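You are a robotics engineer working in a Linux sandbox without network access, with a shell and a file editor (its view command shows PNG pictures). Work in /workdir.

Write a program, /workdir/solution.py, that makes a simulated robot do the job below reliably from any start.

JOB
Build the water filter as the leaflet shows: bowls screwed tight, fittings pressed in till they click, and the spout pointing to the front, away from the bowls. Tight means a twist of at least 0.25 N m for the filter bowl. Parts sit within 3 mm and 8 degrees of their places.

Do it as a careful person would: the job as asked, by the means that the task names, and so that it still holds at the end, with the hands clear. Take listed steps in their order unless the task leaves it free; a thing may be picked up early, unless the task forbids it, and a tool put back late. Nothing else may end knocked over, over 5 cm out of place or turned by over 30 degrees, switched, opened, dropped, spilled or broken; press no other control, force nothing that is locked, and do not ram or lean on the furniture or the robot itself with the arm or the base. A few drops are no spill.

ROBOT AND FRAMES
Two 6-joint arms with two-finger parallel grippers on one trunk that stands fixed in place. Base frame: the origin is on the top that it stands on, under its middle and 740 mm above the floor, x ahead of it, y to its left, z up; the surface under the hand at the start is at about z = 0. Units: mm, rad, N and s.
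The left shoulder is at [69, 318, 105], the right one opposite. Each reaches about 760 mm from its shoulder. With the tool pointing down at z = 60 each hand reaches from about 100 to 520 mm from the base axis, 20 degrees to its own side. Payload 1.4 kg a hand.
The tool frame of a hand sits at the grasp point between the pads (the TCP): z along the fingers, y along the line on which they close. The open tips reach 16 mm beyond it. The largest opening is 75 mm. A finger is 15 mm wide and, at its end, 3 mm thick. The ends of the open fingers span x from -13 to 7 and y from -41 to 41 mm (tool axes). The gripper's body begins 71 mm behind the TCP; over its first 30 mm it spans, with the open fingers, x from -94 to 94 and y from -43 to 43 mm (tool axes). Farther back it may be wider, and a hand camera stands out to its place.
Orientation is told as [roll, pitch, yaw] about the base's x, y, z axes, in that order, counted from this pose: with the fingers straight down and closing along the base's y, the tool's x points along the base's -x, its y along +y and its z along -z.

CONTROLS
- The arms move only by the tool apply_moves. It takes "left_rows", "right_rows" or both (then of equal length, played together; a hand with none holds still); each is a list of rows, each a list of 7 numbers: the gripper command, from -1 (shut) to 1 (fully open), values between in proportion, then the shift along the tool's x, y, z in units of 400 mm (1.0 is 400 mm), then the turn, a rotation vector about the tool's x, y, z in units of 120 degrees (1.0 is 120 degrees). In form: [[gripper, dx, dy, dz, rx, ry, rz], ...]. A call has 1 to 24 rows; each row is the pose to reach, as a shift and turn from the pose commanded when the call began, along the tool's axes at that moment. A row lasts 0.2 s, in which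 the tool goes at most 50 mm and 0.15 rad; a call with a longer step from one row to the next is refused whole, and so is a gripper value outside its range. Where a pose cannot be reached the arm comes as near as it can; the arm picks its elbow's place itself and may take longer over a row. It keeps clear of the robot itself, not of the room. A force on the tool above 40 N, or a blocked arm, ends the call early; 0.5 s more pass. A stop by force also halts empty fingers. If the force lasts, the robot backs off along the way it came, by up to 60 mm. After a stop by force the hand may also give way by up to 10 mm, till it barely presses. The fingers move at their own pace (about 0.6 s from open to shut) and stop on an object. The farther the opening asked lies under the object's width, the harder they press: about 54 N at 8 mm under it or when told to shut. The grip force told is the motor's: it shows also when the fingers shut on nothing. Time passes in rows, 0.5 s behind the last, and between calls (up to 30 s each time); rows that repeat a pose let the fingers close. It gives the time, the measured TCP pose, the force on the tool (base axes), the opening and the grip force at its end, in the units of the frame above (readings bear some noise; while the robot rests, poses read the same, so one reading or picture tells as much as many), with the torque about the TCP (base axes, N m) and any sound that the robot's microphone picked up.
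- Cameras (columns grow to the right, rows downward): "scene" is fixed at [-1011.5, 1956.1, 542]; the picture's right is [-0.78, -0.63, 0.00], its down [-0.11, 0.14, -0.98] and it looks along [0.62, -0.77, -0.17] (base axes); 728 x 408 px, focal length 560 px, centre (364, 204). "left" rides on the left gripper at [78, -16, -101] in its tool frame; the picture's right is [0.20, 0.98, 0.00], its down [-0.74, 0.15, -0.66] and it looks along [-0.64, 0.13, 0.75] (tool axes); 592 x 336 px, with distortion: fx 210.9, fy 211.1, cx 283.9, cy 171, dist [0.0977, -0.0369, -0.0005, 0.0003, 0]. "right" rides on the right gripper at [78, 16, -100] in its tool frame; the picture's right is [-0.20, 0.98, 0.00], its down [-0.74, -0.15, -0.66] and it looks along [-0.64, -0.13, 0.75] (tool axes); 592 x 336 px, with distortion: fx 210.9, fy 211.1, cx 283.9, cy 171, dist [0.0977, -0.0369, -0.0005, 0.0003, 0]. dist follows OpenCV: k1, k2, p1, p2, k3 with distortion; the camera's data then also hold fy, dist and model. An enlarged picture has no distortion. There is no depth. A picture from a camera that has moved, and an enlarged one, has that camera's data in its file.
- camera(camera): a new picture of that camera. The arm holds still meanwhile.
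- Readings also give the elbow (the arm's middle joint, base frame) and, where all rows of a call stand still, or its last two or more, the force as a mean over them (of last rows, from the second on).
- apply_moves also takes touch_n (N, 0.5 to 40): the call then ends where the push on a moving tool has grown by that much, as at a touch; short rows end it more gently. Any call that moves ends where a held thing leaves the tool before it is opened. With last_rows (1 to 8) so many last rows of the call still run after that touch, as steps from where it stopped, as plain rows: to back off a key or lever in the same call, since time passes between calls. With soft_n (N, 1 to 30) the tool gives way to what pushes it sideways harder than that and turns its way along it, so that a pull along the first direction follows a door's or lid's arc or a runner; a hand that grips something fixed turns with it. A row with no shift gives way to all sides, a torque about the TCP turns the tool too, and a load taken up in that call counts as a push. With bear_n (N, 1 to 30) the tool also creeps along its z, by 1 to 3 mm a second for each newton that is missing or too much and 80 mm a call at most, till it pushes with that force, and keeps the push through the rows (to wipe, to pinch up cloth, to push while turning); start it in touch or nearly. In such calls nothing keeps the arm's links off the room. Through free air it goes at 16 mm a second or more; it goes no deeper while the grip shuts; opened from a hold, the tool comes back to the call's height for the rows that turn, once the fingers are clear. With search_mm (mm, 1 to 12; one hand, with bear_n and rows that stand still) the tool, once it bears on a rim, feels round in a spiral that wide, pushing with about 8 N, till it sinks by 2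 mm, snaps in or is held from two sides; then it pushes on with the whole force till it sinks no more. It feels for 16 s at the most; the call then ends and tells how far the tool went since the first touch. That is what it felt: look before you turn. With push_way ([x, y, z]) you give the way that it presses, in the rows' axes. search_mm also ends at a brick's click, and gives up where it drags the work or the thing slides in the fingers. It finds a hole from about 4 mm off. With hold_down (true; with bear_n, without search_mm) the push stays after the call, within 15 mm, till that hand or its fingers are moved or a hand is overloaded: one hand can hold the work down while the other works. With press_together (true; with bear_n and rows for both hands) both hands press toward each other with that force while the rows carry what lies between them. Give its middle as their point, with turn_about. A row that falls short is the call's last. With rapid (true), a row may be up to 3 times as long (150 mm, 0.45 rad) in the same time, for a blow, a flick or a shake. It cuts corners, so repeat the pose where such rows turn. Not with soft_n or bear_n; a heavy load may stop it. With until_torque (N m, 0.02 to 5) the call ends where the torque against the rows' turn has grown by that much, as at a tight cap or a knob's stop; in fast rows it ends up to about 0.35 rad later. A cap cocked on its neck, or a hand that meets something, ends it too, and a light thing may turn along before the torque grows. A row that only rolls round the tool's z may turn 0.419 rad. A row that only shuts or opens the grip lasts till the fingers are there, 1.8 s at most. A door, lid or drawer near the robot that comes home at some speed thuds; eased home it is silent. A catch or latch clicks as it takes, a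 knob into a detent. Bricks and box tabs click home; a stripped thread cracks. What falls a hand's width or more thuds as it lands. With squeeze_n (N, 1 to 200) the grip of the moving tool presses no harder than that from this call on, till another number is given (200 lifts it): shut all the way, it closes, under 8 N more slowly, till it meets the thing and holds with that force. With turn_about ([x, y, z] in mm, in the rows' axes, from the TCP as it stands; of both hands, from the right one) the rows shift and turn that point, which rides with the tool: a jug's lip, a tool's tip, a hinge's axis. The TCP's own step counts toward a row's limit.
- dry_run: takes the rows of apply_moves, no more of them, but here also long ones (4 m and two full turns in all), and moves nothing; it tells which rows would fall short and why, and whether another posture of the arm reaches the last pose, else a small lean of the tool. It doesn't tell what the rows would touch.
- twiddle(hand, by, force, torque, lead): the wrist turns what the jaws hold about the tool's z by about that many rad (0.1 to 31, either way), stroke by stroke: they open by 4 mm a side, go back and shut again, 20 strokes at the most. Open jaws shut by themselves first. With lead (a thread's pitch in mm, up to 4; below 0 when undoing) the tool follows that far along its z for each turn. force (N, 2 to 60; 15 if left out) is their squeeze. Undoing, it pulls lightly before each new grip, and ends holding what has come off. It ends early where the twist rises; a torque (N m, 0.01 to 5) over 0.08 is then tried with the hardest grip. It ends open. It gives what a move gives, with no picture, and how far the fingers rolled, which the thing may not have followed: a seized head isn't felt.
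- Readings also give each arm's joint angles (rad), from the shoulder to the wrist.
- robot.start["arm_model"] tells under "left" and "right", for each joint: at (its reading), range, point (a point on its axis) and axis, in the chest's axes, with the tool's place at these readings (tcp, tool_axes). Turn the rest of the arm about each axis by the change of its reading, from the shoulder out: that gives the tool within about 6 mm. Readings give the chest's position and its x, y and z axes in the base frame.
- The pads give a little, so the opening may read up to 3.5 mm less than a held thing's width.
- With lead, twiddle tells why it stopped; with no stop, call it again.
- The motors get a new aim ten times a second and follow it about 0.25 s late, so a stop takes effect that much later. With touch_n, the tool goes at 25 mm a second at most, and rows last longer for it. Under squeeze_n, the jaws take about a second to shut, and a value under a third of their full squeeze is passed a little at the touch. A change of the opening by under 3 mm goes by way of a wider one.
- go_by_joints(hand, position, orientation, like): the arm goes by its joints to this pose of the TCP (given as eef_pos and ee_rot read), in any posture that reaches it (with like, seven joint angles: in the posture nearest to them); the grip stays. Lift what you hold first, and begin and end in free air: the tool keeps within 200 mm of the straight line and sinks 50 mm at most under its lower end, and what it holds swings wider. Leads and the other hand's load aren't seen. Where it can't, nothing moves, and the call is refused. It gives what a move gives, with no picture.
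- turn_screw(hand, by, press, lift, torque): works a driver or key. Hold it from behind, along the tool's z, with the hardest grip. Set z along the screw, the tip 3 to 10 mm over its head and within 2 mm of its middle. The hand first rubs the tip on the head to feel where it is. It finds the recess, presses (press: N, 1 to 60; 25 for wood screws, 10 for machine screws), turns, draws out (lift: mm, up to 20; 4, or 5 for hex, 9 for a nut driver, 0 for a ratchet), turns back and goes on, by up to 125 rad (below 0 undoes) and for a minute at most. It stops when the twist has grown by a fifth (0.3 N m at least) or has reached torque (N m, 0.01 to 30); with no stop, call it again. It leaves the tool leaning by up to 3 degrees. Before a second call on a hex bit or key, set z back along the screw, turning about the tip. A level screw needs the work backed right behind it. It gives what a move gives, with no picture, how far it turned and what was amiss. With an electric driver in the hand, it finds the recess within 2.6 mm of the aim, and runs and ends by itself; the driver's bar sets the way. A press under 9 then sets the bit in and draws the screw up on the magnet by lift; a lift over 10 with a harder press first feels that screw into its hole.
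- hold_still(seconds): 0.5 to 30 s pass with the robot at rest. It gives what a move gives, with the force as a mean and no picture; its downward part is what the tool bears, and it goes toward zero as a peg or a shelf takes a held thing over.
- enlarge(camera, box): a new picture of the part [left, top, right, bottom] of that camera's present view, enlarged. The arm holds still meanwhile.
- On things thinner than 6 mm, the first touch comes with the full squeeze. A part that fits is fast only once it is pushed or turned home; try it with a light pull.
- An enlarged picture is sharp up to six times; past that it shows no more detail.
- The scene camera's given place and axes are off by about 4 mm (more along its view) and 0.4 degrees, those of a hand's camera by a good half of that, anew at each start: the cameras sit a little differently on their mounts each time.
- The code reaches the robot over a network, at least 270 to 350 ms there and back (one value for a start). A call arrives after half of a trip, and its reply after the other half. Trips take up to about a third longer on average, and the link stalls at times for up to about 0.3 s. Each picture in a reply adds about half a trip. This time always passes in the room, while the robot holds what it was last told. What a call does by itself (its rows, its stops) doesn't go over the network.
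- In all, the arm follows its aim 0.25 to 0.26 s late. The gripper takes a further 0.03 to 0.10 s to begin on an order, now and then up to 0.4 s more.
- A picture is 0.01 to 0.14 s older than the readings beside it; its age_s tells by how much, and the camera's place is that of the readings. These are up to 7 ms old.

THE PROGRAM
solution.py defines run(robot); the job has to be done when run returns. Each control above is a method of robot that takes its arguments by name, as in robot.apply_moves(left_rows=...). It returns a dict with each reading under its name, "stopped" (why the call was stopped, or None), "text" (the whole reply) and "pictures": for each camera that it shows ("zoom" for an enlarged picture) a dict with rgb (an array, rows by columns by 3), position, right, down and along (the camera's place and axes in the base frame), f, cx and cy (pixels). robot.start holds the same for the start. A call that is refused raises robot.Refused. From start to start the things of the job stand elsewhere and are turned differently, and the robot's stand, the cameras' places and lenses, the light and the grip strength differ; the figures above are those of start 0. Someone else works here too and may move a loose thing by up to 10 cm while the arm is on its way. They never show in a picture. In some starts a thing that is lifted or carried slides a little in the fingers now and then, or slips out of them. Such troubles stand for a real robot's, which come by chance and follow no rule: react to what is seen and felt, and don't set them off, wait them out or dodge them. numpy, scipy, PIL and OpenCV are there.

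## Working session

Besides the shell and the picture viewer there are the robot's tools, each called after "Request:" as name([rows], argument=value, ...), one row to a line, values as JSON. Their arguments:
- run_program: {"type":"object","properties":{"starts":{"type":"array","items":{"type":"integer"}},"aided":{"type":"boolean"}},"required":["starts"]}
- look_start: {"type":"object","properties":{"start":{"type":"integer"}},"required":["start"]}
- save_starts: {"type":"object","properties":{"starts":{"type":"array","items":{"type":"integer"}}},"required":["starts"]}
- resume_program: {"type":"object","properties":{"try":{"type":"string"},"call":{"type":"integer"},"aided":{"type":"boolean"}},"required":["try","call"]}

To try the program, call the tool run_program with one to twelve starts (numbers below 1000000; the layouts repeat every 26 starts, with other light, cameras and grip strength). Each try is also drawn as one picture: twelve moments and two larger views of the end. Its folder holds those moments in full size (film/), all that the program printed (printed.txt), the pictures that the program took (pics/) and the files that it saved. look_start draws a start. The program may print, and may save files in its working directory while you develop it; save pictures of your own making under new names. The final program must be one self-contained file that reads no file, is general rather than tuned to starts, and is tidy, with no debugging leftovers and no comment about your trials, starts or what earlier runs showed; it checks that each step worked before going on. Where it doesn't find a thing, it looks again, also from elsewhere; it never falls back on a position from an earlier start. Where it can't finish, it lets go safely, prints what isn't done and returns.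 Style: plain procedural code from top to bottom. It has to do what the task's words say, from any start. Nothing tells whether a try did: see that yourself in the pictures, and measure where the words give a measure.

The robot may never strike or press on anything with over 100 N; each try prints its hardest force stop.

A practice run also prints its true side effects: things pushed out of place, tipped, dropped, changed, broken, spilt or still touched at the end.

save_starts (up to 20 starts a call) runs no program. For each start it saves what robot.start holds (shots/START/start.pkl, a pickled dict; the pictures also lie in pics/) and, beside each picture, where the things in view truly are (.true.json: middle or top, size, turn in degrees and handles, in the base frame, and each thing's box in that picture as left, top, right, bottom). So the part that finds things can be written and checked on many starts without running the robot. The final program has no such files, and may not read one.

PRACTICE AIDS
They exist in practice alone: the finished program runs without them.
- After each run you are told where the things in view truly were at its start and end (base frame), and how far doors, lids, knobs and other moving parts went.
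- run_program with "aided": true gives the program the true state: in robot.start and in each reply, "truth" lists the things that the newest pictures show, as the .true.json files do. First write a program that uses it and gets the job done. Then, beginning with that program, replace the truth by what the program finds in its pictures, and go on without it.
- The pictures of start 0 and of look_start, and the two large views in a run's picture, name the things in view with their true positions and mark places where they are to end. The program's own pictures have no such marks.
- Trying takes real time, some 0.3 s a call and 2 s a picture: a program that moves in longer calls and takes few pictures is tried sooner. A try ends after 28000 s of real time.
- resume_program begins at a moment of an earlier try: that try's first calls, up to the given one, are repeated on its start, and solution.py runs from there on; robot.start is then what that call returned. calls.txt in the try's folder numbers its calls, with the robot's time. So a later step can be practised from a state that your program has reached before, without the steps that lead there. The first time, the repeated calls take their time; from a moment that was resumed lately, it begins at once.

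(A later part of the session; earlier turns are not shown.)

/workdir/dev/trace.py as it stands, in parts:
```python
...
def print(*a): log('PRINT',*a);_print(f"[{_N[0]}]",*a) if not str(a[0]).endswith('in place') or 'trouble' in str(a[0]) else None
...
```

Request:
run_program(starts=[130,131,132,133,134,135,136,137,138,139,140,141])

```text
start 130: the program ran to its end; ended at 1557 s after 658 calls; force stops 0; side effects: none; picture: runs/040_start130/film.png
truly, at the start (base frame, mm): filter base middle [454.0, 325.0, 36.0], turned -87.0 degrees; seal ring middle [246.0, 541.0, 23.0], turned 90.0 degrees; sediment cartridge middle [398.0, 526.0, 43.0], turned -98.0 degrees; seal ring middle [246.0, 455.0, 23.0], turned 90.0 degrees; carbon cartridge middle [458.0, 553.0, 43.0], turned -100.0 degrees; seal ring middle [246.0, 369.0, 23.0], turned 90.0 degrees; ceramic cartridge middle [127.0, 449.0, 43.0], turned 128.0 degrees; filter bowl middle [311.0, 137.0, 54.0], turned 87.0 degrees; filter bowl middle [423.0, 88.0, 54.0], turned 90.0 degrees; filter bowl middle [543.0, 88.0, 54.0], turned 116.0 degrees; hose nipple middle [172.0, 57.0, 23.0], turned -89.0 degrees; blue knob middle [161.0, 324.0, 17.0], turned 36.0 degrees; spout middle [223.0, 124.0, 73.0], turned -1.0 degrees; drip tray middle [411.0, -310.0, 11.0], turned -90.0 degrees; long rail middle [267.0, -310.0, 7.0], turned -90.0 degrees; ring board middle [246.0, 455.0, 12.0], turned -90.0 degrees
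truly, at the end (base frame, mm): filter base middle [454.0, 325.0, 36.0], turned -87.0 degrees; seal ring middle [471.0, 414.0, 36.0], turned 102.0 degrees; sediment cartridge middle [471.0, 414.0, 95.0], turned -77.0 degrees; seal ring middle [475.0, 326.0, 37.0], turned 44.0 degrees; carbon cartridge middle [475.0, 326.0, 95.0], turned -82.0 degrees; seal ring middle [479.0, 238.0, 37.0], turned 53.0 degrees; ceramic cartridge middle [479.0, 238.0, 95.0], turned 24.0 degrees; filter bowl middle [472.0, 414.0, 92.0], turned -178.0 degrees; filter bowl middle [476.0, 326.0, 92.0], turned 72.0 degrees; filter bowl middle [480.0, 238.0, 92.0], turned 101.0 degrees; hose nipple middle [408.0, 455.0, 59.0], turned 45.0 degrees; blue knob middle [412.0, 367.0, 53.0], turned -123.0 degrees; red knob middle [416.0, 279.0, 53.0], turned -156.0 degrees; spout middle [398.0, 190.0, 102.0], turned -88.0 degrees; ring board middle [246.0, 455.0, 12.0], turned -90.0 degrees; long rail middle [267.0, -310.0, 7.0], turned -90.0 degrees
hose nipple: in place
blue knob: in place
red knob: in place
seal ring 1: in place
seal ring 2: in place
seal ring 3: in place
sediment cartridge: in place
carbon cartridge: in place
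ceramic cartridge: in place
bowl 1: in place
bowl 2: in place
bowl 3: in place
spout: in place
the water filter is built

start 131: the program ran to its end; ended at 1584 s after 660 calls; force stops 0; side effects: none; picture: runs/040_start131/film.png
truly, at the start (base frame, mm): filter base middle [450.0, 97.0, 36.0], turned -84.0 degrees; seal ring middle [208.0, 310.0, 23.0], turned 96.0 degrees; sediment cartridge middle [425.0, 373.0, 43.0], turned 42.0 degrees; seal ring middle [218.0, 224.0, 23.0], turned 96.0 degrees; carbon cartridge middle [330.0, 285.0, 43.0], turned -50.0 degrees; seal ring middle [227.0, 139.0, 23.0], turned 96.0 degrees; ceramic cartridge middle [558.0, 303.0, 43.0], turned 84.0 degrees; filter bowl middle [306.0, -191.0, 54.0], turned 71.0 degrees; filter bowl middle [406.0, -180.0, 54.0], turned 107.0 degrees; filter bowl middle [490.0, -134.0, 54.0], turned 76.0 degrees; hose nipple middle [184.0, -25.0, 23.0], turned 154.0 degrees; blue knob middle [134.0, -100.0, 17.0], turned 115.0 degrees; red knob middle [309.0, 16.0, 17.0], turned 68.0 degrees; spout middle [238.0, -130.0, 73.0], turned 0.0 degrees; corner post middle [410.0, -260.0, 50.0], turned 90.0 degrees; glass peg middle [454.0, -260.0, 60.0], turned 90.0 degrees
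truly, at the end (base frame, mm): filter base middle [449.0, 97.0, 36.0], turned -84.0 degrees; seal ring middle [479.0, 13.0, 37.0], turned 32.0 degrees; sediment cartridge middle [462.0, 188.0, 95.0], turned 17.0 degrees; seal ring middle [470.0, 99.0, 36.0], turned 62.0 degrees; carbon cartridge middle [470.0, 100.0, 95.0], turned -81.0 degrees; seal ring middle [461.0, 187.0, 37.0], turned 92.0 degrees; ceramic cartridge middle [479.0, 12.0, 95.0], turned 20.0 degrees; filter bowl middle [471.0, 100.0, 92.0], turned 101.0 degrees; filter bowl middle [462.0, 187.0, 92.0], turned 86.0 degrees; filter bowl middle [480.0, 12.0, 92.0], turned 65.0 degrees; hose nipple middle [396.0, 225.0, 59.0], turned -98.0 degrees; blue knob middle [405.0, 137.0, 53.0], turned 110.0 degrees; red knob middle [414.0, 50.0, 53.0], turned 142.0 degrees; spout middle [400.0, -40.0, 102.0], turned -85.0 degrees; orange t-shirt middle [305.0, 695.0, 22.0], its own corners (two of the hem, then the upper outer ends) [[338.0, 715.0, 6.0], [357.0, 704.0, 2.0], [285.0, 748.0, 3.0], [376.0, 647.0, 1.0]], the middle of its top edge [262.0, 678.0, 5.0], 25% lying open; drip tray middle [411.0, -560.0, 11.0], turned -90.0 degrees
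hose nipple: in place
blue knob: in place
red knob: in place
seal ring 1: in place
seal ring 2: in place
seal ring 3: in place
sediment cartridge: in place
carbon cartridge: in place
ceramic cartridge: in place
bowl 1: in place
bowl 2: in place
bowl 3: in place
spout: in place
the water filter is built

start 132: the program ran to its end; ended at 1513 s after 655 calls; force stops 0; side effects: none; picture: runs/040_start132/film.png
truly, at the start (base frame, mm): filter base middle [443.0, 110.0, 36.0], turned 98.0 degrees; seal ring middle [209.0, 309.0, 23.0], turned 87.0 degrees; sediment cartridge middle [366.0, 309.0, 43.0], turned 78.0 degrees; seal ring middle [205.0, 223.0, 23.0], turned 87.0 degrees; carbon cartridge middle [497.0, 323.0, 43.0], turned -154.0 degrees; seal ring middle [200.0, 137.0, 23.0], turned 87.0 degrees; ceramic cartridge middle [299.0, 335.0, 43.0], turned -64.0 degrees; filter bowl middle [332.0, -155.0, 54.0], turned 101.0 degrees; filter bowl middle [418.0, -105.0, 54.0], turned 80.0 degrees; filter bowl middle [501.0, -165.0, 54.0], turned 102.0 degrees; hose nipple middle [311.0, 13.0, 23.0], turned -78.0 degrees; blue knob middle [162.0, 60.0, 17.0], turned -62.0 degrees; red knob middle [136.0, -145.0, 17.0], turned -171.0 degrees; spout middle [254.0, -143.0, 73.0], turned 6.0 degrees; corner post middle [410.0, -260.0, 50.0], turned 90.0 degrees; glass peg middle [454.0, -260.0, 60.0], turned 90.0 degrees
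truly, at the end (base frame, mm): filter base middle [442.0, 110.0, 36.0], turned 98.0 degrees; seal ring middle [407.0, 194.0, 36.0], turned 54.0 degrees; sediment cartridge middle [432.0, 20.0, 95.0], turned 79.0 degrees; seal ring middle [420.0, 107.0, 36.0], turned 65.0 degrees; carbon cartridge middle [421.0, 107.0, 95.0], turned 119.0 degrees; ceramic cartridge middle [409.0, 193.0, 95.0], turned -123.0 degrees; filter bowl middle [421.0, 107.0, 92.0], turned 140.0 degrees; filter bowl middle [433.0, 20.0, 92.0], turned 121.0 degrees; filter bowl middle [408.0, 194.0, 92.0], turned 113.0 degrees; hose nipple middle [501.0, -15.0, 59.0], turned -91.0 degrees; blue knob middle [488.0, 72.0, 53.0], turned -73.0 degrees; red knob middle [476.0, 159.0, 53.0], turned -133.0 degrees; spout middle [485.0, 249.0, 102.0], turned 97.0 degrees; long rail middle [267.0, -560.0, 7.0], turned -90.0 degrees; orange t-shirt middle [305.0, 695.0, 22.0], its own corners (two of the hem, then the upper outer ends) [[338.0, 715.0, 6.0], [357.0, 704.0, 2.0], [285.0, 748.0, 3.0], [376.0, 647.0, 1.0]], the middle of its top edge [262.0, 678.0, 5.0], 25% lying open; plate hoop middle [316.0, -808.0, 47.0], turned 0.0 degrees
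hose nipple: in place
blue knob: in place
red knob: in place
seal ring 1: in place
seal ring 2: in place
seal ring 3: in place
sediment cartridge: in place
carbon cartridge: in place
ceramic cartridge: in place
bowl 1: in place
bowl 2: in place
bowl 3: in place
spout: in place
the water filter is built

start 133: the program ran to its end; ended at 1662 s after 698 calls; force stops 0; side effects: none; picture: runs/040_start133/film.png
truly, at the start (base frame, mm): filter base middle [322.0, 99.0, 36.0], turned -86.0 degrees; seal ring middle [188.0, 314.0, 23.0], turned 89.0 degrees; sediment cartridge middle [269.0, 365.0, 43.0], turned 176.0 degrees; seal ring middle [187.0, 228.0, 23.0], turned 89.0 degrees; carbon cartridge middle [438.0, 262.0, 43.0], turned -13.0 degrees; seal ring middle [186.0, 142.0, 23.0], turned 89.0 degrees; ceramic cartridge middle [93.0, 122.0, 43.0], turned -114.0 degrees; filter bowl middle [290.0, -128.0, 54.0], turned -91.0 degrees; filter bowl middle [365.0, -160.0, 54.0], turned 74.0 degrees; filter bowl middle [441.0, -73.0, 54.0], turned 95.0 degrees; hose nipple middle [118.0, 51.0, 23.0], turned 18.0 degrees; blue knob middle [125.0, 4.0, 17.0], turned -149.0 degrees; red knob middle [34.0, 160.0, 17.0], turned 97.0 degrees; spout middle [178.0, -142.0, 11.0], turned 16.0 degrees; glass peg middle [403.0, -260.0, 60.0], turned 91.0 degrees; corner post middle [360.0, -260.0, 50.0], turned 90.0 degrees
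truly, at the end (base frame, mm): filter base middle [322.0, 99.0, 36.0], turned -86.0 degrees; seal ring middle [349.0, 14.0, 37.0], turned 23.0 degrees; sediment cartridge middle [338.0, 189.0, 95.0], turned 141.0 degrees; seal ring middle [344.0, 102.0, 36.0], turned 31.0 degrees; carbon cartridge middle [343.0, 101.0, 95.0], turned -27.0 degrees; seal ring middle [338.0, 189.0, 37.0], turned 33.0 degrees; ceramic cartridge middle [349.0, 13.0, 95.0], turned 174.0 degrees; filter bowl middle [344.0, 101.0, 92.0], turned -57.0 degrees; filter bowl middle [350.0, 13.0, 92.0], turned 120.0 degrees; filter bowl middle [339.0, 189.0, 92.0], turned 151.0 degrees; hose nipple middle [274.0, 229.0, 59.0], turned 90.0 degrees; blue knob middle [280.0, 141.0, 53.0], turned -135.0 degrees; red knob middle [285.0, 53.0, 53.0], turned 81.0 degrees; spout middle [268.0, -36.0, 102.0], turned -86.0 degrees; long rail middle [217.0, -560.0, 7.0], turned -90.0 degrees; drip tray middle [361.0, -560.0, 11.0], turned -90.0 degrees
hose nipple: in place
blue knob: in place
red knob: in place
seal ring 1: in place
seal ring 2: in place
seal ring 3: in place
sediment cartridge: in place
carbon cartridge: in place
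ceramic cartridge: in place
bowl 1: in place
bowl 2: in place
bowl 3: in place
spout: in place
the water filter is built

start 134: the program ran to its end; ended at 1545 s after 657 calls; force stops 0; side effects: none; picture: runs/040_start134/film.png
truly, at the start (base frame, mm): filter base middle [382.0, 57.0, 36.0], turned 91.0 degrees; seal ring middle [213.0, 298.0, 23.0], turned 91.0 degrees; sediment cartridge middle [484.0, 317.0, 43.0], turned -90.0 degrees; seal ring middle [215.0, 212.0, 23.0], turned 91.0 degrees; carbon cartridge middle [328.0, 329.0, 43.0], turned -29.0 degrees; seal ring middle [217.0, 126.0, 23.0], turned 91.0 degrees; ceramic cartridge middle [425.0, 306.0, 43.0], turned -108.0 degrees; filter bowl middle [257.0, -192.0, 54.0], turned 87.0 degrees; filter bowl middle [360.0, -169.0, 54.0], turned 83.0 degrees; filter bowl middle [442.0, -162.0, 54.0], turned 87.0 degrees; hose nipple middle [135.0, 275.0, 23.0], turned -27.0 degrees; blue knob middle [131.0, 109.0, 17.0], turned -31.0 degrees; red knob middle [267.0, -19.0, 17.0], turned 117.0 degrees; glass peg middle [398.0, -265.0, 61.0], turned 92.0 degrees; corner post middle [360.0, -260.0, 50.0], turned 90.0 degrees; glass peg middle [448.0, -260.0, 60.0], turned 90.0 degrees
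truly, at the end (base frame, mm): filter base middle [382.0, 57.0, 36.0], turned 90.0 degrees; seal ring middle [359.0, 145.0, 36.0], turned -39.0 degrees; sediment cartridge middle [360.0, -30.0, 95.0], turned -120.0 degrees; seal ring middle [360.0, -31.0, 36.0], turned 41.0 degrees; carbon cartridge middle [359.0, 57.0, 95.0], turned -6.0 degrees; seal ring middle [359.0, 57.0, 37.0], turned 41.0 degrees; ceramic cartridge middle [359.0, 145.0, 95.0], turned -171.0 degrees; filter bowl middle [360.0, -31.0, 92.0], turned 55.0 degrees; filter bowl middle [360.0, 57.0, 92.0], turned -4.0 degrees; filter bowl middle [359.0, 145.0, 92.0], turned 91.0 degrees; blue knob middle [422.0, 13.0, 53.0], turned 9.0 degrees; red knob middle [422.0, 101.0, 53.0], turned 158.0 degrees; spout middle [443.0, 189.0, 102.0], turned 91.0 degrees; long rail middle [217.0, -560.0, 7.0], turned -90.0 degrees; long rail middle [169.0, -560.0, 7.0], turned -90.0 degrees; drip tray middle [361.0, -560.0, 11.0], turned -90.0 degrees
hose nipple: in place
blue knob: in place
red knob: in place
seal ring 1: in place
seal ring 2: in place
seal ring 3: in place
sediment cartridge: in place
carbon cartridge: in place
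ceramic cartridge: in place
bowl 1: in place
bowl 2: in place
bowl 3: in place
spout: in place
the water filter is built

start 135: the program ran to its end; ended at 1758 s after 725 calls; force stops 0; side effects: none; picture: runs/040_start135/film.png
truly, at the start (base frame, mm): filter base middle [392.0, 90.0, 36.0], turned -92.0 degrees; seal ring middle [185.0, 254.0, 23.0], turned 89.0 degrees; sediment cartridge middle [423.0, 290.0, 43.0], turned -43.0 degrees; seal ring middle [183.0, 168.0, 23.0], turned 89.0 degrees; carbon cartridge middle [517.0, 326.0, 43.0], turned -72.0 degrees; seal ring middle [181.0, 82.0, 23.0], turned 89.0 degrees; ceramic cartridge middle [274.0, 324.0, 43.0], turned 93.0 degrees; filter bowl middle [243.0, -181.0, 54.0], turned 90.0 degrees; filter bowl middle [352.0, -159.0, 54.0], turned -109.0 degrees; filter bowl middle [443.0, -180.0, 54.0], turned 94.0 degrees; hose nipple middle [286.0, 210.0, 23.0], turned 69.0 degrees; blue knob middle [272.0, 62.0, 17.0], turned 71.0 degrees; red knob middle [78.0, 74.0, 17.0], turned -26.0 degrees; spout middle [169.0, -184.0, 73.0], turned -1.0 degrees; glass peg middle [403.0, -260.0, 60.0], turned 86.0 degrees; corner post middle [360.0, -260.0, 50.0], turned 90.0 degrees
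truly, at the end (base frame, mm): filter base middle [392.0, 90.0, 36.0], turned -92.0 degrees; seal ring middle [410.0, 2.0, 36.0], turned 36.0 degrees; sediment cartridge middle [418.0, 177.0, 95.0], turned 5.0 degrees; seal ring middle [417.0, 177.0, 37.0], turned 45.0 degrees; carbon cartridge middle [414.0, 89.0, 95.0], turned -77.0 degrees; seal ring middle [415.0, 89.0, 36.0], turned -134.0 degrees; ceramic cartridge middle [411.0, 2.0, 95.0], turned 40.0 degrees; filter bowl middle [418.0, 177.0, 92.0], turned 160.0 degrees; filter bowl middle [414.0, 89.0, 92.0], turned -71.0 degrees; filter bowl middle [411.0, 1.0, 92.0], turned 154.0 degrees; hose nipple middle [357.0, 223.0, 59.0], turned 77.0 degrees; blue knob middle [354.0, 135.0, 53.0], turned 50.0 degrees; red knob middle [351.0, 47.0, 53.0], turned 62.0 degrees; spout middle [325.0, -40.0, 102.0], turned -93.0 degrees; long rail middle [217.0, -560.0, 7.0], turned -90.0 degrees; drip tray middle [361.0, -560.0, 11.0], turned -90.0 degrees
hose nipple: in place
trouble: the knob isn't where it was seen
trouble: the knob can't be placed as it is held
trouble: the knob hasn't clicked
blue knob: in place
red knob: in place
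seal ring 1: in place
seal ring 2: in place
seal ring 3: in place
sediment cartridge: in place
carbon cartridge: in place
ceramic cartridge: in place
bowl 1: in place
bowl 2: in place
bowl 3: in place
spout: in place
the water filter is built

start 136: the program ran to its end; ended at 1509 s after 623 calls; force stops 0; side effects: none; picture: runs/040_start136/film.png
truly, at the start (base frame, mm): filter base middle [406.0, 220.0, 36.0], turned -90.0 degrees; seal ring middle [246.0, 441.0, 23.0], turned 90.0 degrees; sediment cartridge middle [168.0, 425.0, 43.0], turned 171.0 degrees; seal ring middle [246.0, 355.0, 23.0], turned 90.0 degrees; carbon cartridge middle [484.0, 474.0, 43.0], turned -83.0 degrees; seal ring middle [246.0, 269.0, 23.0], turned 90.0 degrees; ceramic cartridge middle [374.0, 450.0, 43.0], turned -112.0 degrees; filter bowl middle [321.0, -35.0, 54.0], turned 95.0 degrees; filter bowl middle [402.0, -14.0, 54.0], turned 162.0 degrees; filter bowl middle [493.0, -2.0, 54.0], turned 111.0 degrees; hose nipple middle [505.0, 312.0, 23.0], turned 152.0 degrees; blue knob middle [313.0, 203.0, 17.0], turned -104.0 degrees; red knob middle [506.0, 207.0, 17.0], turned -141.0 degrees; spout middle [232.0, 28.0, 73.0], turned 0.0 degrees; short rail middle [396.0, -213.0, 7.0], turned 0.0 degrees; drip tray middle [411.0, -410.0, 11.0], turned -90.0 degrees
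truly, at the end (base frame, mm): filter base middle [406.0, 220.0, 36.0], turned -90.0 degrees; seal ring middle [427.0, 308.0, 36.0], turned 110.0 degrees; sediment cartridge middle [427.0, 308.0, 95.0], turned 108.0 degrees; seal ring middle [427.0, 132.0, 37.0], turned 90.0 degrees; carbon cartridge middle [427.0, 220.0, 95.0], turned -107.0 degrees; seal ring middle [427.0, 219.0, 36.0], turned 30.0 degrees; ceramic cartridge middle [427.0, 132.0, 95.0], turned 144.0 degrees; filter bowl middle [428.0, 308.0, 92.0], turned 66.0 degrees; filter bowl middle [427.0, 132.0, 92.0], turned -126.0 degrees; filter bowl middle [428.0, 220.0, 92.0], turned 133.0 degrees; hose nipple middle [366.0, 352.0, 59.0], turned 171.0 degrees; blue knob middle [366.0, 264.0, 53.0], turned -64.0 degrees; red knob middle [365.0, 176.0, 53.0], turned -110.0 degrees; spout middle [343.0, 88.0, 102.0], turned -90.0 degrees; plate hoop middle [316.0, -658.0, 47.0], turned 0.0 degrees; plate hoop middle [352.0, -658.0, 47.0], turned 0.0 degrees
hose nipple: in place
blue knob: in place
red knob: in place
seal ring 1: in place
seal ring 2: in place
seal ring 3: in place
sediment cartridge: in place
carbon cartridge: in place
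ceramic cartridge: in place
bowl 1: in place
bowl 2: in place
bowl 3: in place
spout: in place
the water filter is built

start 137: the program ran to its end; ended at 1502 s after 646 calls; force stops 0; side effects: none; picture: runs/040_start137/film.png
truly, at the start (base frame, mm): filter base middle [397.0, 110.0, 36.0], turned -91.0 degrees; seal ring middle [189.0, 319.0, 23.0], turned 112.0 degrees; sediment cartridge middle [505.0, 220.0, 43.0], turned 80.0 degrees; seal ring middle [222.0, 239.0, 23.0], turned 112.0 degrees; carbon cartridge middle [362.0, 319.0, 43.0], turned -14.0 degrees; seal ring middle [254.0, 160.0, 23.0], turned 112.0 degrees; ceramic cartridge middle [480.0, 341.0, 43.0], turned 108.0 degrees; filter bowl middle [326.0, -117.0, 54.0], turned 67.0 degrees; filter bowl middle [414.0, -100.0, 54.0], turned 91.0 degrees; filter bowl middle [505.0, -137.0, 54.0], turned 97.0 degrees; hose nipple middle [498.0, -59.0, 23.0], turned -16.0 degrees; blue knob middle [301.0, 10.0, 17.0], turned 149.0 degrees; red knob middle [164.0, -51.0, 17.0], turned 124.0 degrees; spout middle [237.0, -84.0, 73.0], turned -3.0 degrees; corner post middle [410.0, -210.0, 50.0], turned 90.0 degrees; short rail middle [396.0, -313.0, 7.0], turned 0.0 degrees
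truly, at the end (base frame, mm): filter base middle [398.0, 110.0, 36.0], turned -92.0 degrees; seal ring middle [417.0, 21.0, 36.0], turned 130.0 degrees; sediment cartridge middle [422.0, 198.0, 95.0], turned 107.0 degrees; seal ring middle [419.0, 110.0, 36.0], turned 89.0 degrees; carbon cartridge middle [419.0, 110.0, 95.0], turned 30.0 degrees; seal ring middle [422.0, 197.0, 37.0], turned 50.0 degrees; ceramic cartridge middle [417.0, 21.0, 95.0], turned 39.0 degrees; filter bowl middle [422.0, 197.0, 92.0], turned 129.0 degrees; filter bowl middle [420.0, 109.0, 92.0], turned 110.0 degrees; filter bowl middle [417.0, 21.0, 92.0], turned 146.0 degrees; hose nipple middle [362.0, 243.0, 59.0], turned 44.0 degrees; blue knob middle [359.0, 155.0, 53.0], turned 97.0 degrees; red knob middle [356.0, 67.0, 53.0], turned -108.0 degrees; spout middle [332.0, -20.0, 102.0], turned -92.0 degrees; long rail middle [267.0, -510.0, 7.0], turned -90.0 degrees; plate hoop middle [316.0, -758.0, 47.0], turned 0.0 degrees
hose nipple: in place
blue knob: in place
red knob: in place
seal ring 1: in place
seal ring 2: in place
seal ring 3: in place
sediment cartridge: in place
carbon cartridge: in place
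ceramic cartridge: in place
bowl 1: in place
bowl 2: in place
bowl 3: in place
spout: in place
the water filter is built

start 138: the program ran to its end; ended at 1653 s after 682 calls; force stops 0; side effects: none; picture: runs/040_start138/film.png
truly, at the start (base frame, mm): filter base middle [330.0, 101.0, 36.0], turned -88.0 degrees; seal ring middle [214.0, 289.0, 23.0], turned 89.0 degrees; sediment cartridge middle [436.0, 375.0, 43.0], turned 91.0 degrees; seal ring middle [212.0, 203.0, 23.0], turned 89.0 degrees; carbon cartridge middle [449.0, 304.0, 43.0], turned -16.0 degrees; seal ring middle [210.0, 117.0, 23.0], turned 89.0 degrees; ceramic cartridge middle [361.0, 299.0, 43.0], turned -161.0 degrees; filter bowl middle [252.0, -153.0, 54.0], turned 66.0 degrees; filter bowl middle [340.0, -176.0, 54.0], turned 101.0 degrees; filter bowl middle [435.0, -129.0, 54.0], turned 107.0 degrees; hose nipple middle [447.0, 18.0, 23.0], turned 101.0 degrees; blue knob middle [75.0, 160.0, 17.0], turned 38.0 degrees; red knob middle [73.0, 68.0, 17.0], turned -89.0 degrees; spout middle [163.0, -120.0, 73.0], turned -4.0 degrees; glass peg middle [403.0, -260.0, 60.0], turned 91.0 degrees; corner post middle [360.0, -260.0, 50.0], turned 90.0 degrees
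truly, at the end (base frame, mm): filter base middle [329.0, 101.0, 36.0], turned -88.0 degrees; seal ring middle [350.0, 102.0, 37.0], turned -2.0 degrees; sediment cartridge middle [348.0, 189.0, 95.0], turned 8.0 degrees; seal ring middle [348.0, 190.0, 36.0], turned 19.0 degrees; carbon cartridge middle [350.0, 101.0, 95.0], turned -66.0 degrees; seal ring middle [353.0, 14.0, 36.0], turned 60.0 degrees; ceramic cartridge middle [353.0, 14.0, 95.0], turned -139.0 degrees; filter bowl middle [348.0, 189.0, 92.0], turned 118.0 degrees; filter bowl middle [353.0, 13.0, 92.0], turned 54.0 degrees; filter bowl middle [351.0, 101.0, 92.0], turned -159.0 degrees; hose nipple middle [285.0, 231.0, 59.0], turned 155.0 degrees; blue knob middle [288.0, 144.0, 53.0], turned -10.0 degrees; red knob middle [290.0, 56.0, 53.0], turned 42.0 degrees; spout middle [271.0, -33.0, 102.0], turned -88.0 degrees; long rail middle [217.0, -560.0, 7.0], turned -90.0 degrees; drip tray middle [361.0, -560.0, 11.0], turned -90.0 degrees
hose nipple: in place
blue knob: in place
red knob: in place
seal ring 1: in place
seal ring 2: in place
seal ring 3: in place
sediment cartridge: in place
carbon cartridge: in place
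ceramic cartridge: in place
bowl 1: in place
bowl 2: in place
bowl 3: in place
trouble: the spout doesn't sit right
spout: in place
the water filter is built

start 139: the program ran to its end; ended at 1638 s after 699 calls; force stops 0; side effects: none; picture: runs/040_start139/film.png
truly, at the start (base frame, mm): filter base middle [369.0, 101.0, 36.0], turned -93.0 degrees; seal ring middle [225.0, 278.0, 23.0], turned 88.0 degrees; sediment cartridge middle [554.0, 342.0, 43.0], turned 90.0 degrees; seal ring middle [222.0, 192.0, 23.0], turned 88.0 degrees; carbon cartridge middle [426.0, 303.0, 43.0], turned 159.0 degrees; seal ring middle [219.0, 106.0, 23.0], turned 88.0 degrees; ceramic cartridge middle [324.0, 300.0, 43.0], turned 168.0 degrees; filter bowl middle [292.0, -193.0, 54.0], turned 91.0 degrees; filter bowl middle [370.0, -139.0, 54.0], turned -90.0 degrees; filter bowl middle [457.0, -172.0, 54.0], turned -22.0 degrees; hose nipple middle [150.0, 97.0, 23.0], turned -41.0 degrees; blue knob middle [170.0, -51.0, 17.0], turned 20.0 degrees; red knob middle [65.0, -112.0, 17.0], turned -92.0 degrees; spout middle [229.0, -178.0, 11.0], turned 69.0 degrees; corner post middle [410.0, -261.0, 50.0], turned 90.0 degrees; glass peg middle [454.0, -261.0, 60.0], turned 60.0 degrees
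truly, at the end (base frame, mm): filter base middle [370.0, 101.0, 36.0], turned -94.0 degrees; seal ring middle [386.0, 11.0, 37.0], turned 23.0 degrees; sediment cartridge middle [399.0, 187.0, 95.0], turned 65.0 degrees; seal ring middle [392.0, 98.0, 37.0], turned 74.0 degrees; carbon cartridge middle [391.0, 99.0, 95.0], turned 174.0 degrees; seal ring middle [398.0, 187.0, 36.0], turned 33.0 degrees; ceramic cartridge middle [385.0, 12.0, 95.0], turned 164.0 degrees; filter bowl middle [392.0, 99.0, 92.0], turned 70.0 degrees; filter bowl middle [398.0, 187.0, 92.0], turned -44.0 degrees; filter bowl middle [386.0, 11.0, 92.0], turned 37.0 degrees; hose nipple middle [340.0, 235.0, 59.0], turned -3.0 degrees; blue knob middle [333.0, 148.0, 53.0], turned 76.0 degrees; red knob middle [327.0, 60.0, 53.0], turned 44.0 degrees; spout middle [298.0, -26.0, 102.0], turned -94.0 degrees; long rail middle [267.0, -560.0, 7.0], turned -90.0 degrees; long rail middle [219.0, -560.0, 7.0], turned -90.0 degrees
hose nipple: in place
blue knob: in place
red knob: in place
seal ring 1: in place
seal ring 2: in place
seal ring 3: in place
sediment cartridge: in place
carbon cartridge: in place
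ceramic cartridge: in place
bowl 1: in place
bowl 2: in place
bowl 3: in place
spout: in place
the water filter is built

start 140: the program ran to its end; ended at 1508 s after 649 calls; force stops 0; side effects: none; picture: runs/040_start140/film.png
truly, at the start (base frame, mm): filter base middle [417.0, 320.0, 36.0], turned -90.0 degrees; seal ring middle [248.0, 543.0, 23.0], turned 90.0 degrees; sediment cartridge middle [56.0, 445.0, 43.0], turned 115.0 degrees; seal ring middle [249.0, 457.0, 23.0], turned 90.0 degrees; carbon cartridge middle [490.0, 542.0, 43.0], turned 4.0 degrees; seal ring middle [249.0, 371.0, 23.0], turned 90.0 degrees; ceramic cartridge middle [300.0, 297.0, 43.0], turned 2.0 degrees; filter bowl middle [319.0, 93.0, 54.0], turned -157.0 degrees; filter bowl middle [409.0, 93.0, 54.0], turned -84.0 degrees; filter bowl middle [486.0, 102.0, 54.0], turned 98.0 degrees; hose nipple middle [285.0, 201.0, 23.0], turned 119.0 degrees; blue knob middle [327.0, 541.0, 17.0], turned -115.0 degrees; red knob middle [513.0, 182.0, 17.0], turned -4.0 degrees; spout middle [202.0, 132.0, 73.0], turned -6.0 degrees; drip tray middle [411.0, -310.0, 11.0], turned -90.0 degrees; long rail middle [267.0, -310.0, 7.0], turned -90.0 degrees
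truly, at the end (base frame, mm): filter base middle [418.0, 320.0, 36.0], turned -90.0 degrees; seal ring middle [440.0, 320.0, 37.0], turned 100.0 degrees; sediment cartridge middle [441.0, 408.0, 95.0], turned 94.0 degrees; seal ring middle [440.0, 232.0, 37.0], turned 70.0 degrees; carbon cartridge middle [441.0, 320.0, 95.0], turned -9.0 degrees; seal ring middle [440.0, 408.0, 37.0], turned 90.0 degrees; ceramic cartridge middle [441.0, 232.0, 95.0], turned 42.0 degrees; filter bowl middle [440.0, 232.0, 92.0], turned -174.0 degrees; filter bowl middle [441.0, 408.0, 92.0], turned -110.0 degrees; filter bowl middle [440.0, 320.0, 92.0], turned 159.0 degrees; hose nipple middle [379.0, 452.0, 59.0], turned 117.0 degrees; blue knob middle [378.0, 364.0, 53.0], turned -155.0 degrees; red knob middle [378.0, 276.0, 53.0], turned 34.0 degrees; spout middle [355.0, 188.0, 102.0], turned -91.0 degrees; plate hoop middle [352.0, -558.0, 47.0], turned 0.0 degrees; plate hoop middle [388.0, -558.0, 47.0], turned 0.0 degrees
hose nipple: in place
blue knob: in place
red knob: in place
seal ring 1: in place
seal ring 2: in place
seal ring 3: in place
sediment cartridge: in place
carbon cartridge: in place
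ceramic cartridge: in place
bowl 1: in place
bowl 2: in place
bowl 3: in place
spout: in place
the water filter is built

start 141: the program ran to its end; ended at 1640 s after 711 calls; force stops 0; side effects: none; picture: runs/040_start141/film.png
truly, at the start (base frame, mm): filter base middle [358.0, 68.0, 36.0], turned -90.0 degrees; seal ring middle [152.0, 300.0, 23.0], turned 90.0 degrees; sediment cartridge middle [400.0, 288.0, 43.0], turned 68.0 degrees; seal ring middle [153.0, 214.0, 23.0], turned 90.0 degrees; carbon cartridge middle [486.0, 330.0, 43.0], turned -121.0 degrees; ceramic cartridge middle [320.0, 284.0, 43.0], turned 166.0 degrees; filter bowl middle [247.0, -181.0, 54.0], turned 88.0 degrees; filter bowl middle [324.0, -192.0, 54.0], turned 102.0 degrees; filter bowl middle [424.0, -172.0, 54.0], turned -161.0 degrees; hose nipple middle [259.0, -2.0, 23.0], turned 138.0 degrees; red knob middle [87.0, -6.0, 17.0], turned -97.0 degrees; spout middle [168.0, -165.0, 73.0], turned 3.0 degrees; glass peg middle [404.0, -260.0, 60.0], turned 85.0 degrees; corner post middle [360.0, -260.0, 50.0], turned 90.0 degrees; glass peg middle [448.0, -260.0, 60.0], turned 90.0 degrees; corner post middle [316.0, -260.0, 50.0], turned 90.0 degrees
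truly, at the end (base frame, mm): filter base middle [357.0, 68.0, 36.0], turned -90.0 degrees; seal ring middle [379.0, -19.0, 36.0], turned 139.0 degrees; sediment cartridge middle [380.0, 156.0, 95.0], turned 78.0 degrees; seal ring middle [379.0, 69.0, 37.0], turned 0.0 degrees; carbon cartridge middle [379.0, 68.0, 95.0], turned -169.0 degrees; seal ring middle [379.0, 156.0, 37.0], turned 69.0 degrees; ceramic cartridge middle [378.0, -19.0, 95.0], turned 130.0 degrees; filter bowl middle [379.0, 68.0, 92.0], turned 160.0 degrees; filter bowl middle [379.0, -20.0, 92.0], turned 144.0 degrees; filter bowl middle [380.0, 156.0, 92.0], turned -119.0 degrees; hose nipple middle [318.0, 200.0, 59.0], turned 168.0 degrees; blue knob middle [318.0, 112.0, 53.0], turned 169.0 degrees; red knob middle [317.0, 24.0, 53.0], turned 12.0 degrees; spout middle [294.0, -63.0, 102.0], turned -91.0 degrees; drip tray middle [361.0, -560.0, 11.0], turned -90.0 degrees; orange t-shirt middle [255.0, 695.0, 22.0], its own corners (two of the hem, then the upper outer ends) [[288.0, 715.0, 6.0], [307.0, 704.0, 2.0], [235.0, 748.0, 3.0], [326.0, 647.0, 1.0]], the middle of its top edge [212.0, 678.0, 5.0], 25% lying open
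hose nipple: in place
blue knob: in place
red knob: in place
seal ring 1: in place
trouble: the ring doesn't sit right
seal ring 2: in place
seal ring 3: in place
sediment cartridge: in place
carbon cartridge: in place
ceramic cartridge: in place
bowl 1: in place
bowl 2: in place
bowl 3: in place
spout: in place
the water filter is built
```

```bash
cd /workdir && md5sum solution.py && ls runs/040_start132 runs/040_start132/film && cat > t36.py <<'E'
import numpy as np
# base x,y,yaw | rings | cartridges (sed,carb,cer) | bowls | nipple, blue, red | spout x,y,yaw
E={130:((454,325,-87),[(471,414),(475,326),(479,238)],[(471,414),(475,326),(479,238)],[(472,414),(476,326),(480,238)],[(408,455),(412,367),(416,279)],(398,190,-88)),
131:((449,97,-84),[(461,187),(470,99),(479,13)],[(462,188),(470,100),(479,12)],[(462,187),(471,100),(480,12)],[(396,225),(405,137),(414,50)],(400,-40,-85)),
132:((442,110,98),[None,(420,107),(407,194)],[(432,20),(421,107),(409,193)],[(433,20),(421,107),(408,194)],[(501,-15),(488,72),(476,159)],(485,249,97)),
133:((322,99,-86),[(338,189),(344,102),(349,14)],[(338,189),(343,101),(349,13)],[(339,189),(344,101),(350,13)],[(274,229),(280,141),(285,53)],(268,-36,-86)),
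134:((382,57,90),[(360,-31),(359,57),(359,145)],[(360,-30),(359,57),(359,145)],[(360,-31),(360,57),(359,145)],[None,(422,13),(422,101)],(443,189,91)),
135:((392,90,-92),[(417,177),(415,89),(410,2)],[(418,177),(414,89),(411,2)],[(418,177),(414,89),(411,1)],[(357,223),(354,135),(351,47)],(325,-40,-93)),
136:((406,220,-90),[(427,308),(427,219),(427,132)],[(427,308),(427,220),(427,132)],[(428,308),(428,220),(427,132)],[(366,352),(366,264),(365,176)],(343,88,-90)),
137:((398,110,-92),[(422,197),(419,110),(417,21)],[(422,198),(419,110),(417,21)],[(422,197),(420,109),(417,21)],[(362,243),(359,155),(356,67)],(332,-20,-92)),
138:((329,101,-88),[(348,190),(350,102),(353,14)],[(348,189),(350,101),(353,14)],[(348,189),(351,101),(353,13)],[(285,231),(288,144),(290,56)],(271,-33,-88)),
139:((370,101,-94),[(398,187),(392,98),(386,11)],[(399,187),(391,99),(385,12)],[(398,187),(392,99),(386,11)],[(340,235),(333,148),(327,60)],(298,-26,-94)),
140:((418,320,-90),[(440,408),(440,320),(440,232)],[(441,408),(441,320),(441,232)],[(441,408),(440,320),(440,232)],[(379,452),(378,364),(378,276)],(355,188,-91)),
141:((357,68,-90),[(379,156),(379,69),(379,-19)],[(380,156),(379,68),(378,-19)],[(380,156),(379,68),(379,-20)],[(318,200),(318,112),(317,24)],(294,-63,-91))}
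H=[(-88,22),(0,22),(88,22)];P=[(-132,-40),(-44,-40),(44,-40)]
for s,(b,r,c,w,f,sp) in E.items():
    a=np.radians(b[2]);R=np.array([[np.cos(a),np.sin(a)],[-np.sin(a),np.cos(a)]])
    e=[np.linalg.norm(R@(np.array(p)-b[:2])-q) for g,Q in((r,H),(c,H),(w,H),(f,P)) for p,q in zip(g,Q) if p]
    print(s,'worst %.1f mm'%max(e),'spout middle in base',(R@(np.array(sp[:2])-b[:2])).round(1),'heading off',sp[2]-b[2])
E
python3 t36.py
```

```text
73d439bfc6499a036ca3f37180462fe7  solution.py
runs/040_start132:
calls.txt
film
film.png
pics
printed.txt
solution.py

runs/040_start132/film:
00_0s.png
01_38s.png
02_94s.png
03_137s.png
04_231s.png
05_363s.png
06_504s.png
07_775s.png
08_905s.png
09_1063s.png
10_1318s.png
11_1513s.png
130 worst 1.6 mm spout middle in base [131.9 -63. ] heading off -1
131 worst 1.6 mm spout middle in base [131.1 -63.1] heading off -1
132 worst 1.5 mm spout middle in base [131.7 -61.9] heading off -1
133 worst 1.7 mm spout middle in base [130.9 -63.3] heading off 0
134 worst 1.0 mm spout middle in base [132. -61.] heading off 1
135 worst 1.2 mm spout middle in base [132.3 -62.4] heading off -1
136 worst 1.4 mm spout middle in base [132. -63.] heading off 0
137 worst 1.3 mm spout middle in base [132.2 -61.4] heading off 0
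138 worst 1.3 mm spout middle in base [131.9 -62.6] heading off 0
139 worst 1.5 mm spout middle in base [131.7 -63. ] heading off 0
140 worst 1.0 mm spout middle in base [132. -63.] heading off -1
141 worst 1.4 mm spout middle in base [131. -63.] heading off -1
```

View /workdir/runs/040_start132/film.png

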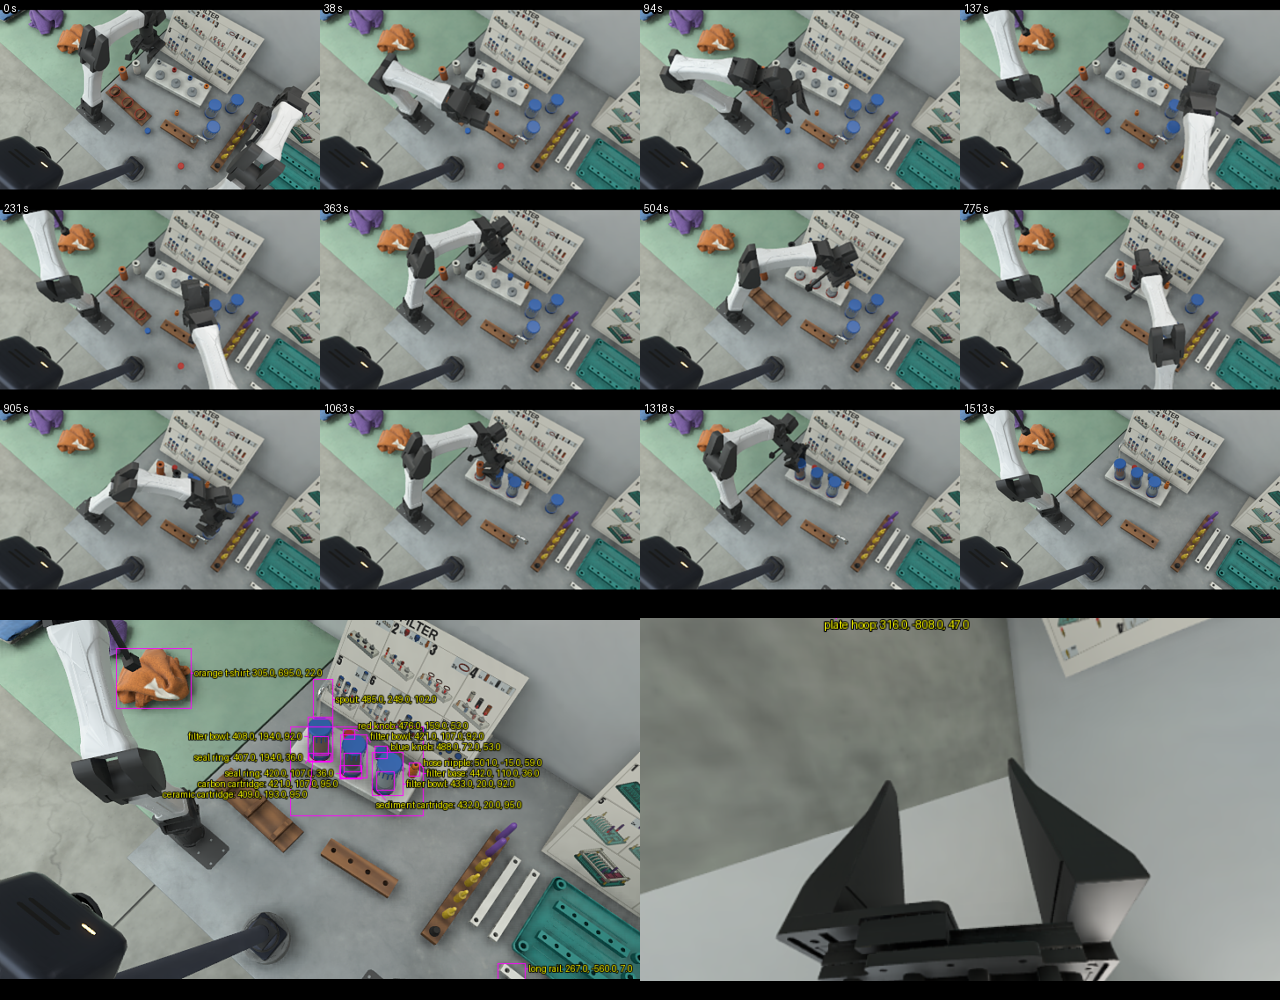

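View /workdir/runs/040_start134/film.png

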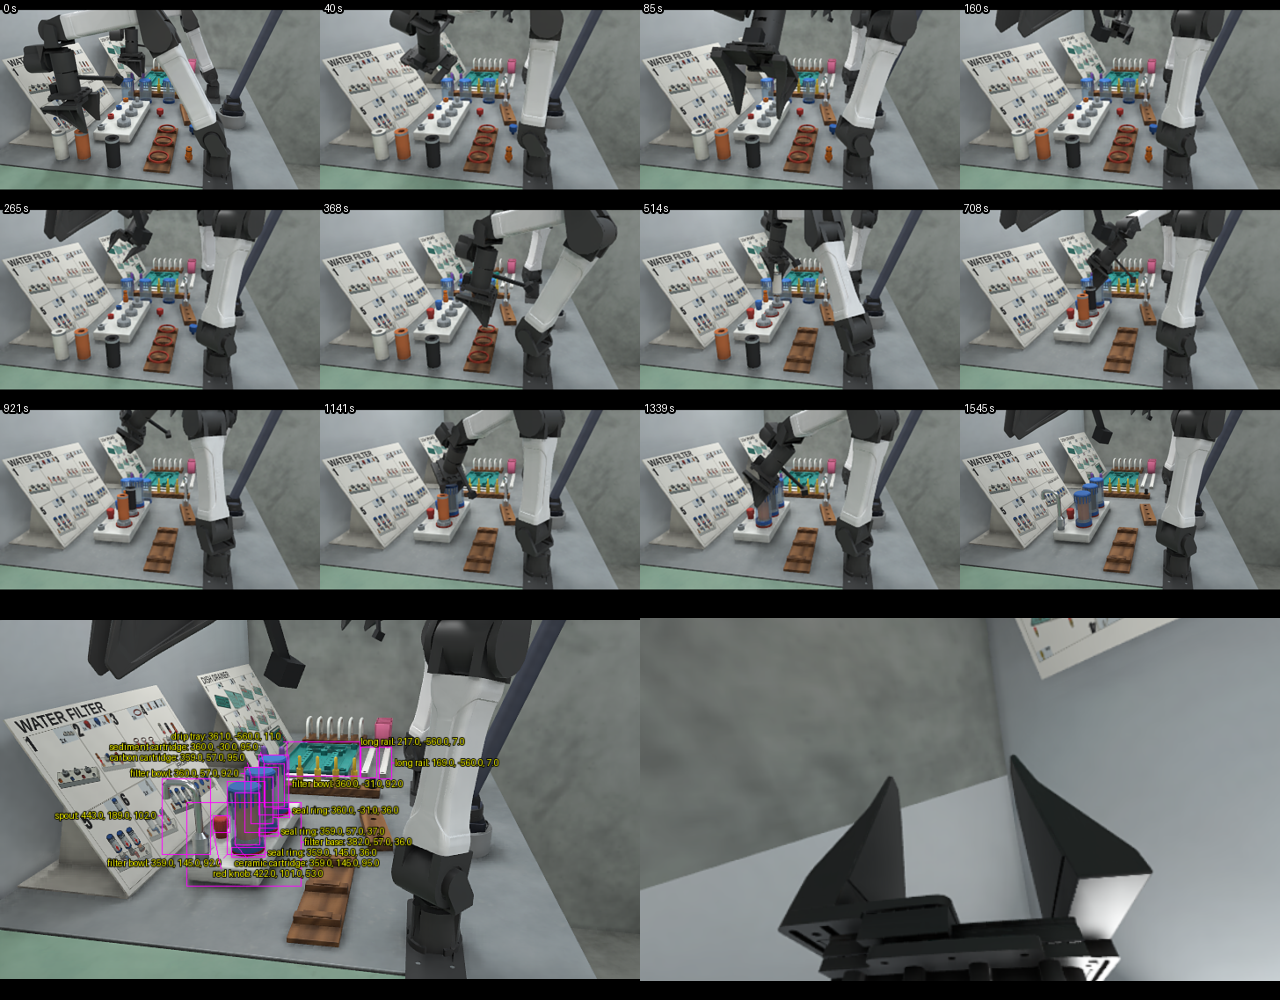

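```bash
cd /workdir && head -5 runs/040_start135/calls.txt | cut -c1-300; echo; ls runs/040_start135/pics | grep -c png; ls runs/040_start135/pics | grep png | tr '\n' ' '; echo; for s in 130 131 132 133 134 135 136 137 138 139 140 141; do echo $s $(grep -ci "snap" runs/040_start$s/calls.txt) thud $(grep -ci "thud" runs/040_start$s/calls.txt) left $(grep -ci "left the\|slip" runs/040_start$s/calls.txt); done; sed -n 110,215p runs/040_start135/calls.txt | cut -c1-130
```

```text
1 2.1 s apply_moves
2 3.2 s go_by_joints
3 5.4 s apply_moves
4 6.5 s go_by_joints
5 10.6 s apply_moves

156
000_left.png 000_right.png 000_scene.png 009_left.png 010_zoom.png 015_left.png 016_zoom.png 019_left.png 020_zoom.png 025_left.png 026_zoom.png 029_left.png 030_zoom.png 032_left.png 033_zoom.png 039_left.png 042_left.png 046_left.png 049_left.png 050_zoom.png 053_left.png 057_left.png 058_zoom.png 062_left.png 064_left.png 066_zoom.png 069_left.png 071_left.png 077_right.png 078_zoom.png 080_right.png 082_zoom.png 087_right.png 088_zoom.png 091_right.png 092_zoom.png 095_right.png 096_zoom.png 098_right.png 099_zoom.png 102_right.png 105_right.png 109_zoom.png 111_zoom.png 116_zoom.png 119_left.png 120_zoom.png 130_left.png 131_zoom.png 135_zoom.png 137_left.png 139_left.png 142_left.png 144_left.png 148_zoom.png 150_zoom.png 157_zoom.png 160_zoom.png 170_zoom.png 172_zoom.png 177_zoom.png 182_zoom.png 194_zoom.png 196_zoom.png 201_zoom.png 205_left.png 206_zoom.png 225_zoom.png 227_zoom.png 230_right.png 231_zoom.png 238_right.png 239_zoom.png 245_zoom.png 247_zoom.png 252_zoom.png 254_left.png 255_zoom.png 263_left.png 264_zoom.png 268_zoom.png 270_zoom.png 274_zoom.png 278_left.png 279_zoom.png 288_left.png 289_zoom.png 293_zoom.png 295_zoom.png 300_zoom.png 305_left.png 306_zoom.png 314_left.png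 315_zoom.png 318_zoom.png 320_zoom.png 324_zoom.png 327_left.png 328_zoom.png 337_left.png 338_zoom.png 341_zoom.png 343_zoom.png 349_zoom.png 353_left.png 354_zoom.png 362_left.png 363_zoom.png 368_zoom.png 370_zoom.png 375_zoom.png 379_left.png 380_zoom.png 390_left.png 391_zoom.png 395_zoom.png 397_zoom.png 401_zoom.png 405_left.png 406_zoom.png 416_left.png 417_zoom.png 421_zoom.png 423_zoom.png 428_zoom.png 433_left.png 434_zoom.png 439_left.png 440_zoom.png 524_left.png 525_zoom.png 529_zoom.png 531_zoom.png 536_zoom.png 539_left.png 540_zoom.png 546_left.png 547_zoom.png 637_left.png 638_zoom.png 644_zoom.png 646_zoom.png 650_zoom.png 653_right.png 654_zoom.png 658_right.png 659_zoom.png 757_right.png 758_zoom.png 762_zoom.png 764_zoom.png 768_zoom.png 770_right.png 771_zoom.png 784_zoom.png 786_zoom.png 
130 0 thud 0 left 0
131 0 thud 0 left 0
132 0 thud 0 left 0
133 0 thud 0 left 0
134 0 thud 0 left 0
135 0 thud 0 left 0
136 0 thud 0 left 0
137 0 thud 0 left 0
138 0 thud 0 left 0
139 0 thud 0 left 0
140 0 thud 0 left 0
141 0 thud 0 left 0
110 270.0 s camera
111 272.9 s apply_moves
112 273.2 s camera
113 278.0 s apply_moves
114 278.3 s camera
115 290.2 s apply_moves
116 292.1 s apply_moves
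117 292.4 s enlarge
118 295.9 s apply_moves
119 296.3 s enlarge
120 299.1 s apply_moves
121 301.4 s apply_moves
122 302.8 s apply_moves
123 304.7 s apply_moves
124 306.7 s apply_moves
125 307.1 s enlarge
126 309.1 s apply_moves
127 311.2 s apply_moves
128 311.6 s enlarge
129 313.7 s apply_moves
130 315.6 s apply_moves
131 317.2 s apply_moves
132 318.3 s apply_moves
133 320.1 s apply_moves
134 322.6 s apply_moves
135 330.2 s go_by_joints
136 332.1 s apply_moves
137 332.5 s enlarge
138 335.2 s apply_moves
139 335.6 s enlarge
140 339.5 s apply_moves
141 341.8 s apply_moves
142 343.6 s apply_moves
143 345.6 s apply_moves
144 345.9 s enlarge
145 349.0 s apply_moves
146 353.3 s apply_moves
147 356.3 s apply_moves
148 356.6 s enlarge
149 359.0 s apply_moves
150 361.0 s apply_moves
151 362.6 s apply_moves
152 363.7 s apply_moves
153 365.6 s apply_moves
154 368.0 s apply_moves
155 369.5 s go_by_joints
156 372.2 s apply_moves
157 377.9 s apply_moves
158 379.1 s apply_moves
159 379.4 s enlarge
160 383.0 s apply_moves
161 383.3 s enlarge
162 385.6 s apply_moves
163 387.5 s apply_moves
164 389.5 s apply_moves
165 389.9 s enlarge
166 396.4 s apply_moves
167 398.3 s apply_moves
168 401.8 s apply_moves
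169 402.1 s camera
170 402.7 s enlarge
171 407.9 s apply_moves
172 410.1 s apply_moves
173 412.6 s apply_moves
174 414.2 s apply_moves
175 416.1 s apply_moves
176 417.7 s apply_moves
177 419.4 s apply_moves
178 421.0 s apply_moves
179 422.9 s apply_moves
180 424.6 s apply_moves
181 427.3 s apply_moves
182 429.7 s apply_moves
183 431.6 s go_by_joints
184 436.6 s apply_moves
185 442.2 s apply_moves
186 444.3 s apply_moves
187 444.6 s enlarge
188 446.9 s apply_moves
189 447.3 s enlarge
190 449.6 s apply_moves
191 451.5 s apply_moves
192 451.8 s camera
193 452.4 s enlarge
194 454.6 s apply_moves
195 456.4 s apply_moves
196 457.7 s apply_moves
197 459.5 s apply_moves
198 462.0 s apply_moves
199 462.3 s camera
200 462.9 s enlarge
201 465.3 s go_by_joints
202 471.1 s apply_moves
203 473.1 s apply_moves
204 478.8 s apply_moves
205 481.6 s apply_moves
206 482.0 s enlarge
207 485.8 s apply_moves
208 486.2 s enlarge
209 488.8 s apply_moves
210 490.6 s apply_moves
211 492.8 s apply_moves
212 493.1 s enlarge
213 498.3 s apply_moves
214 498.6 s camera
215 499.2 s enlarge
```

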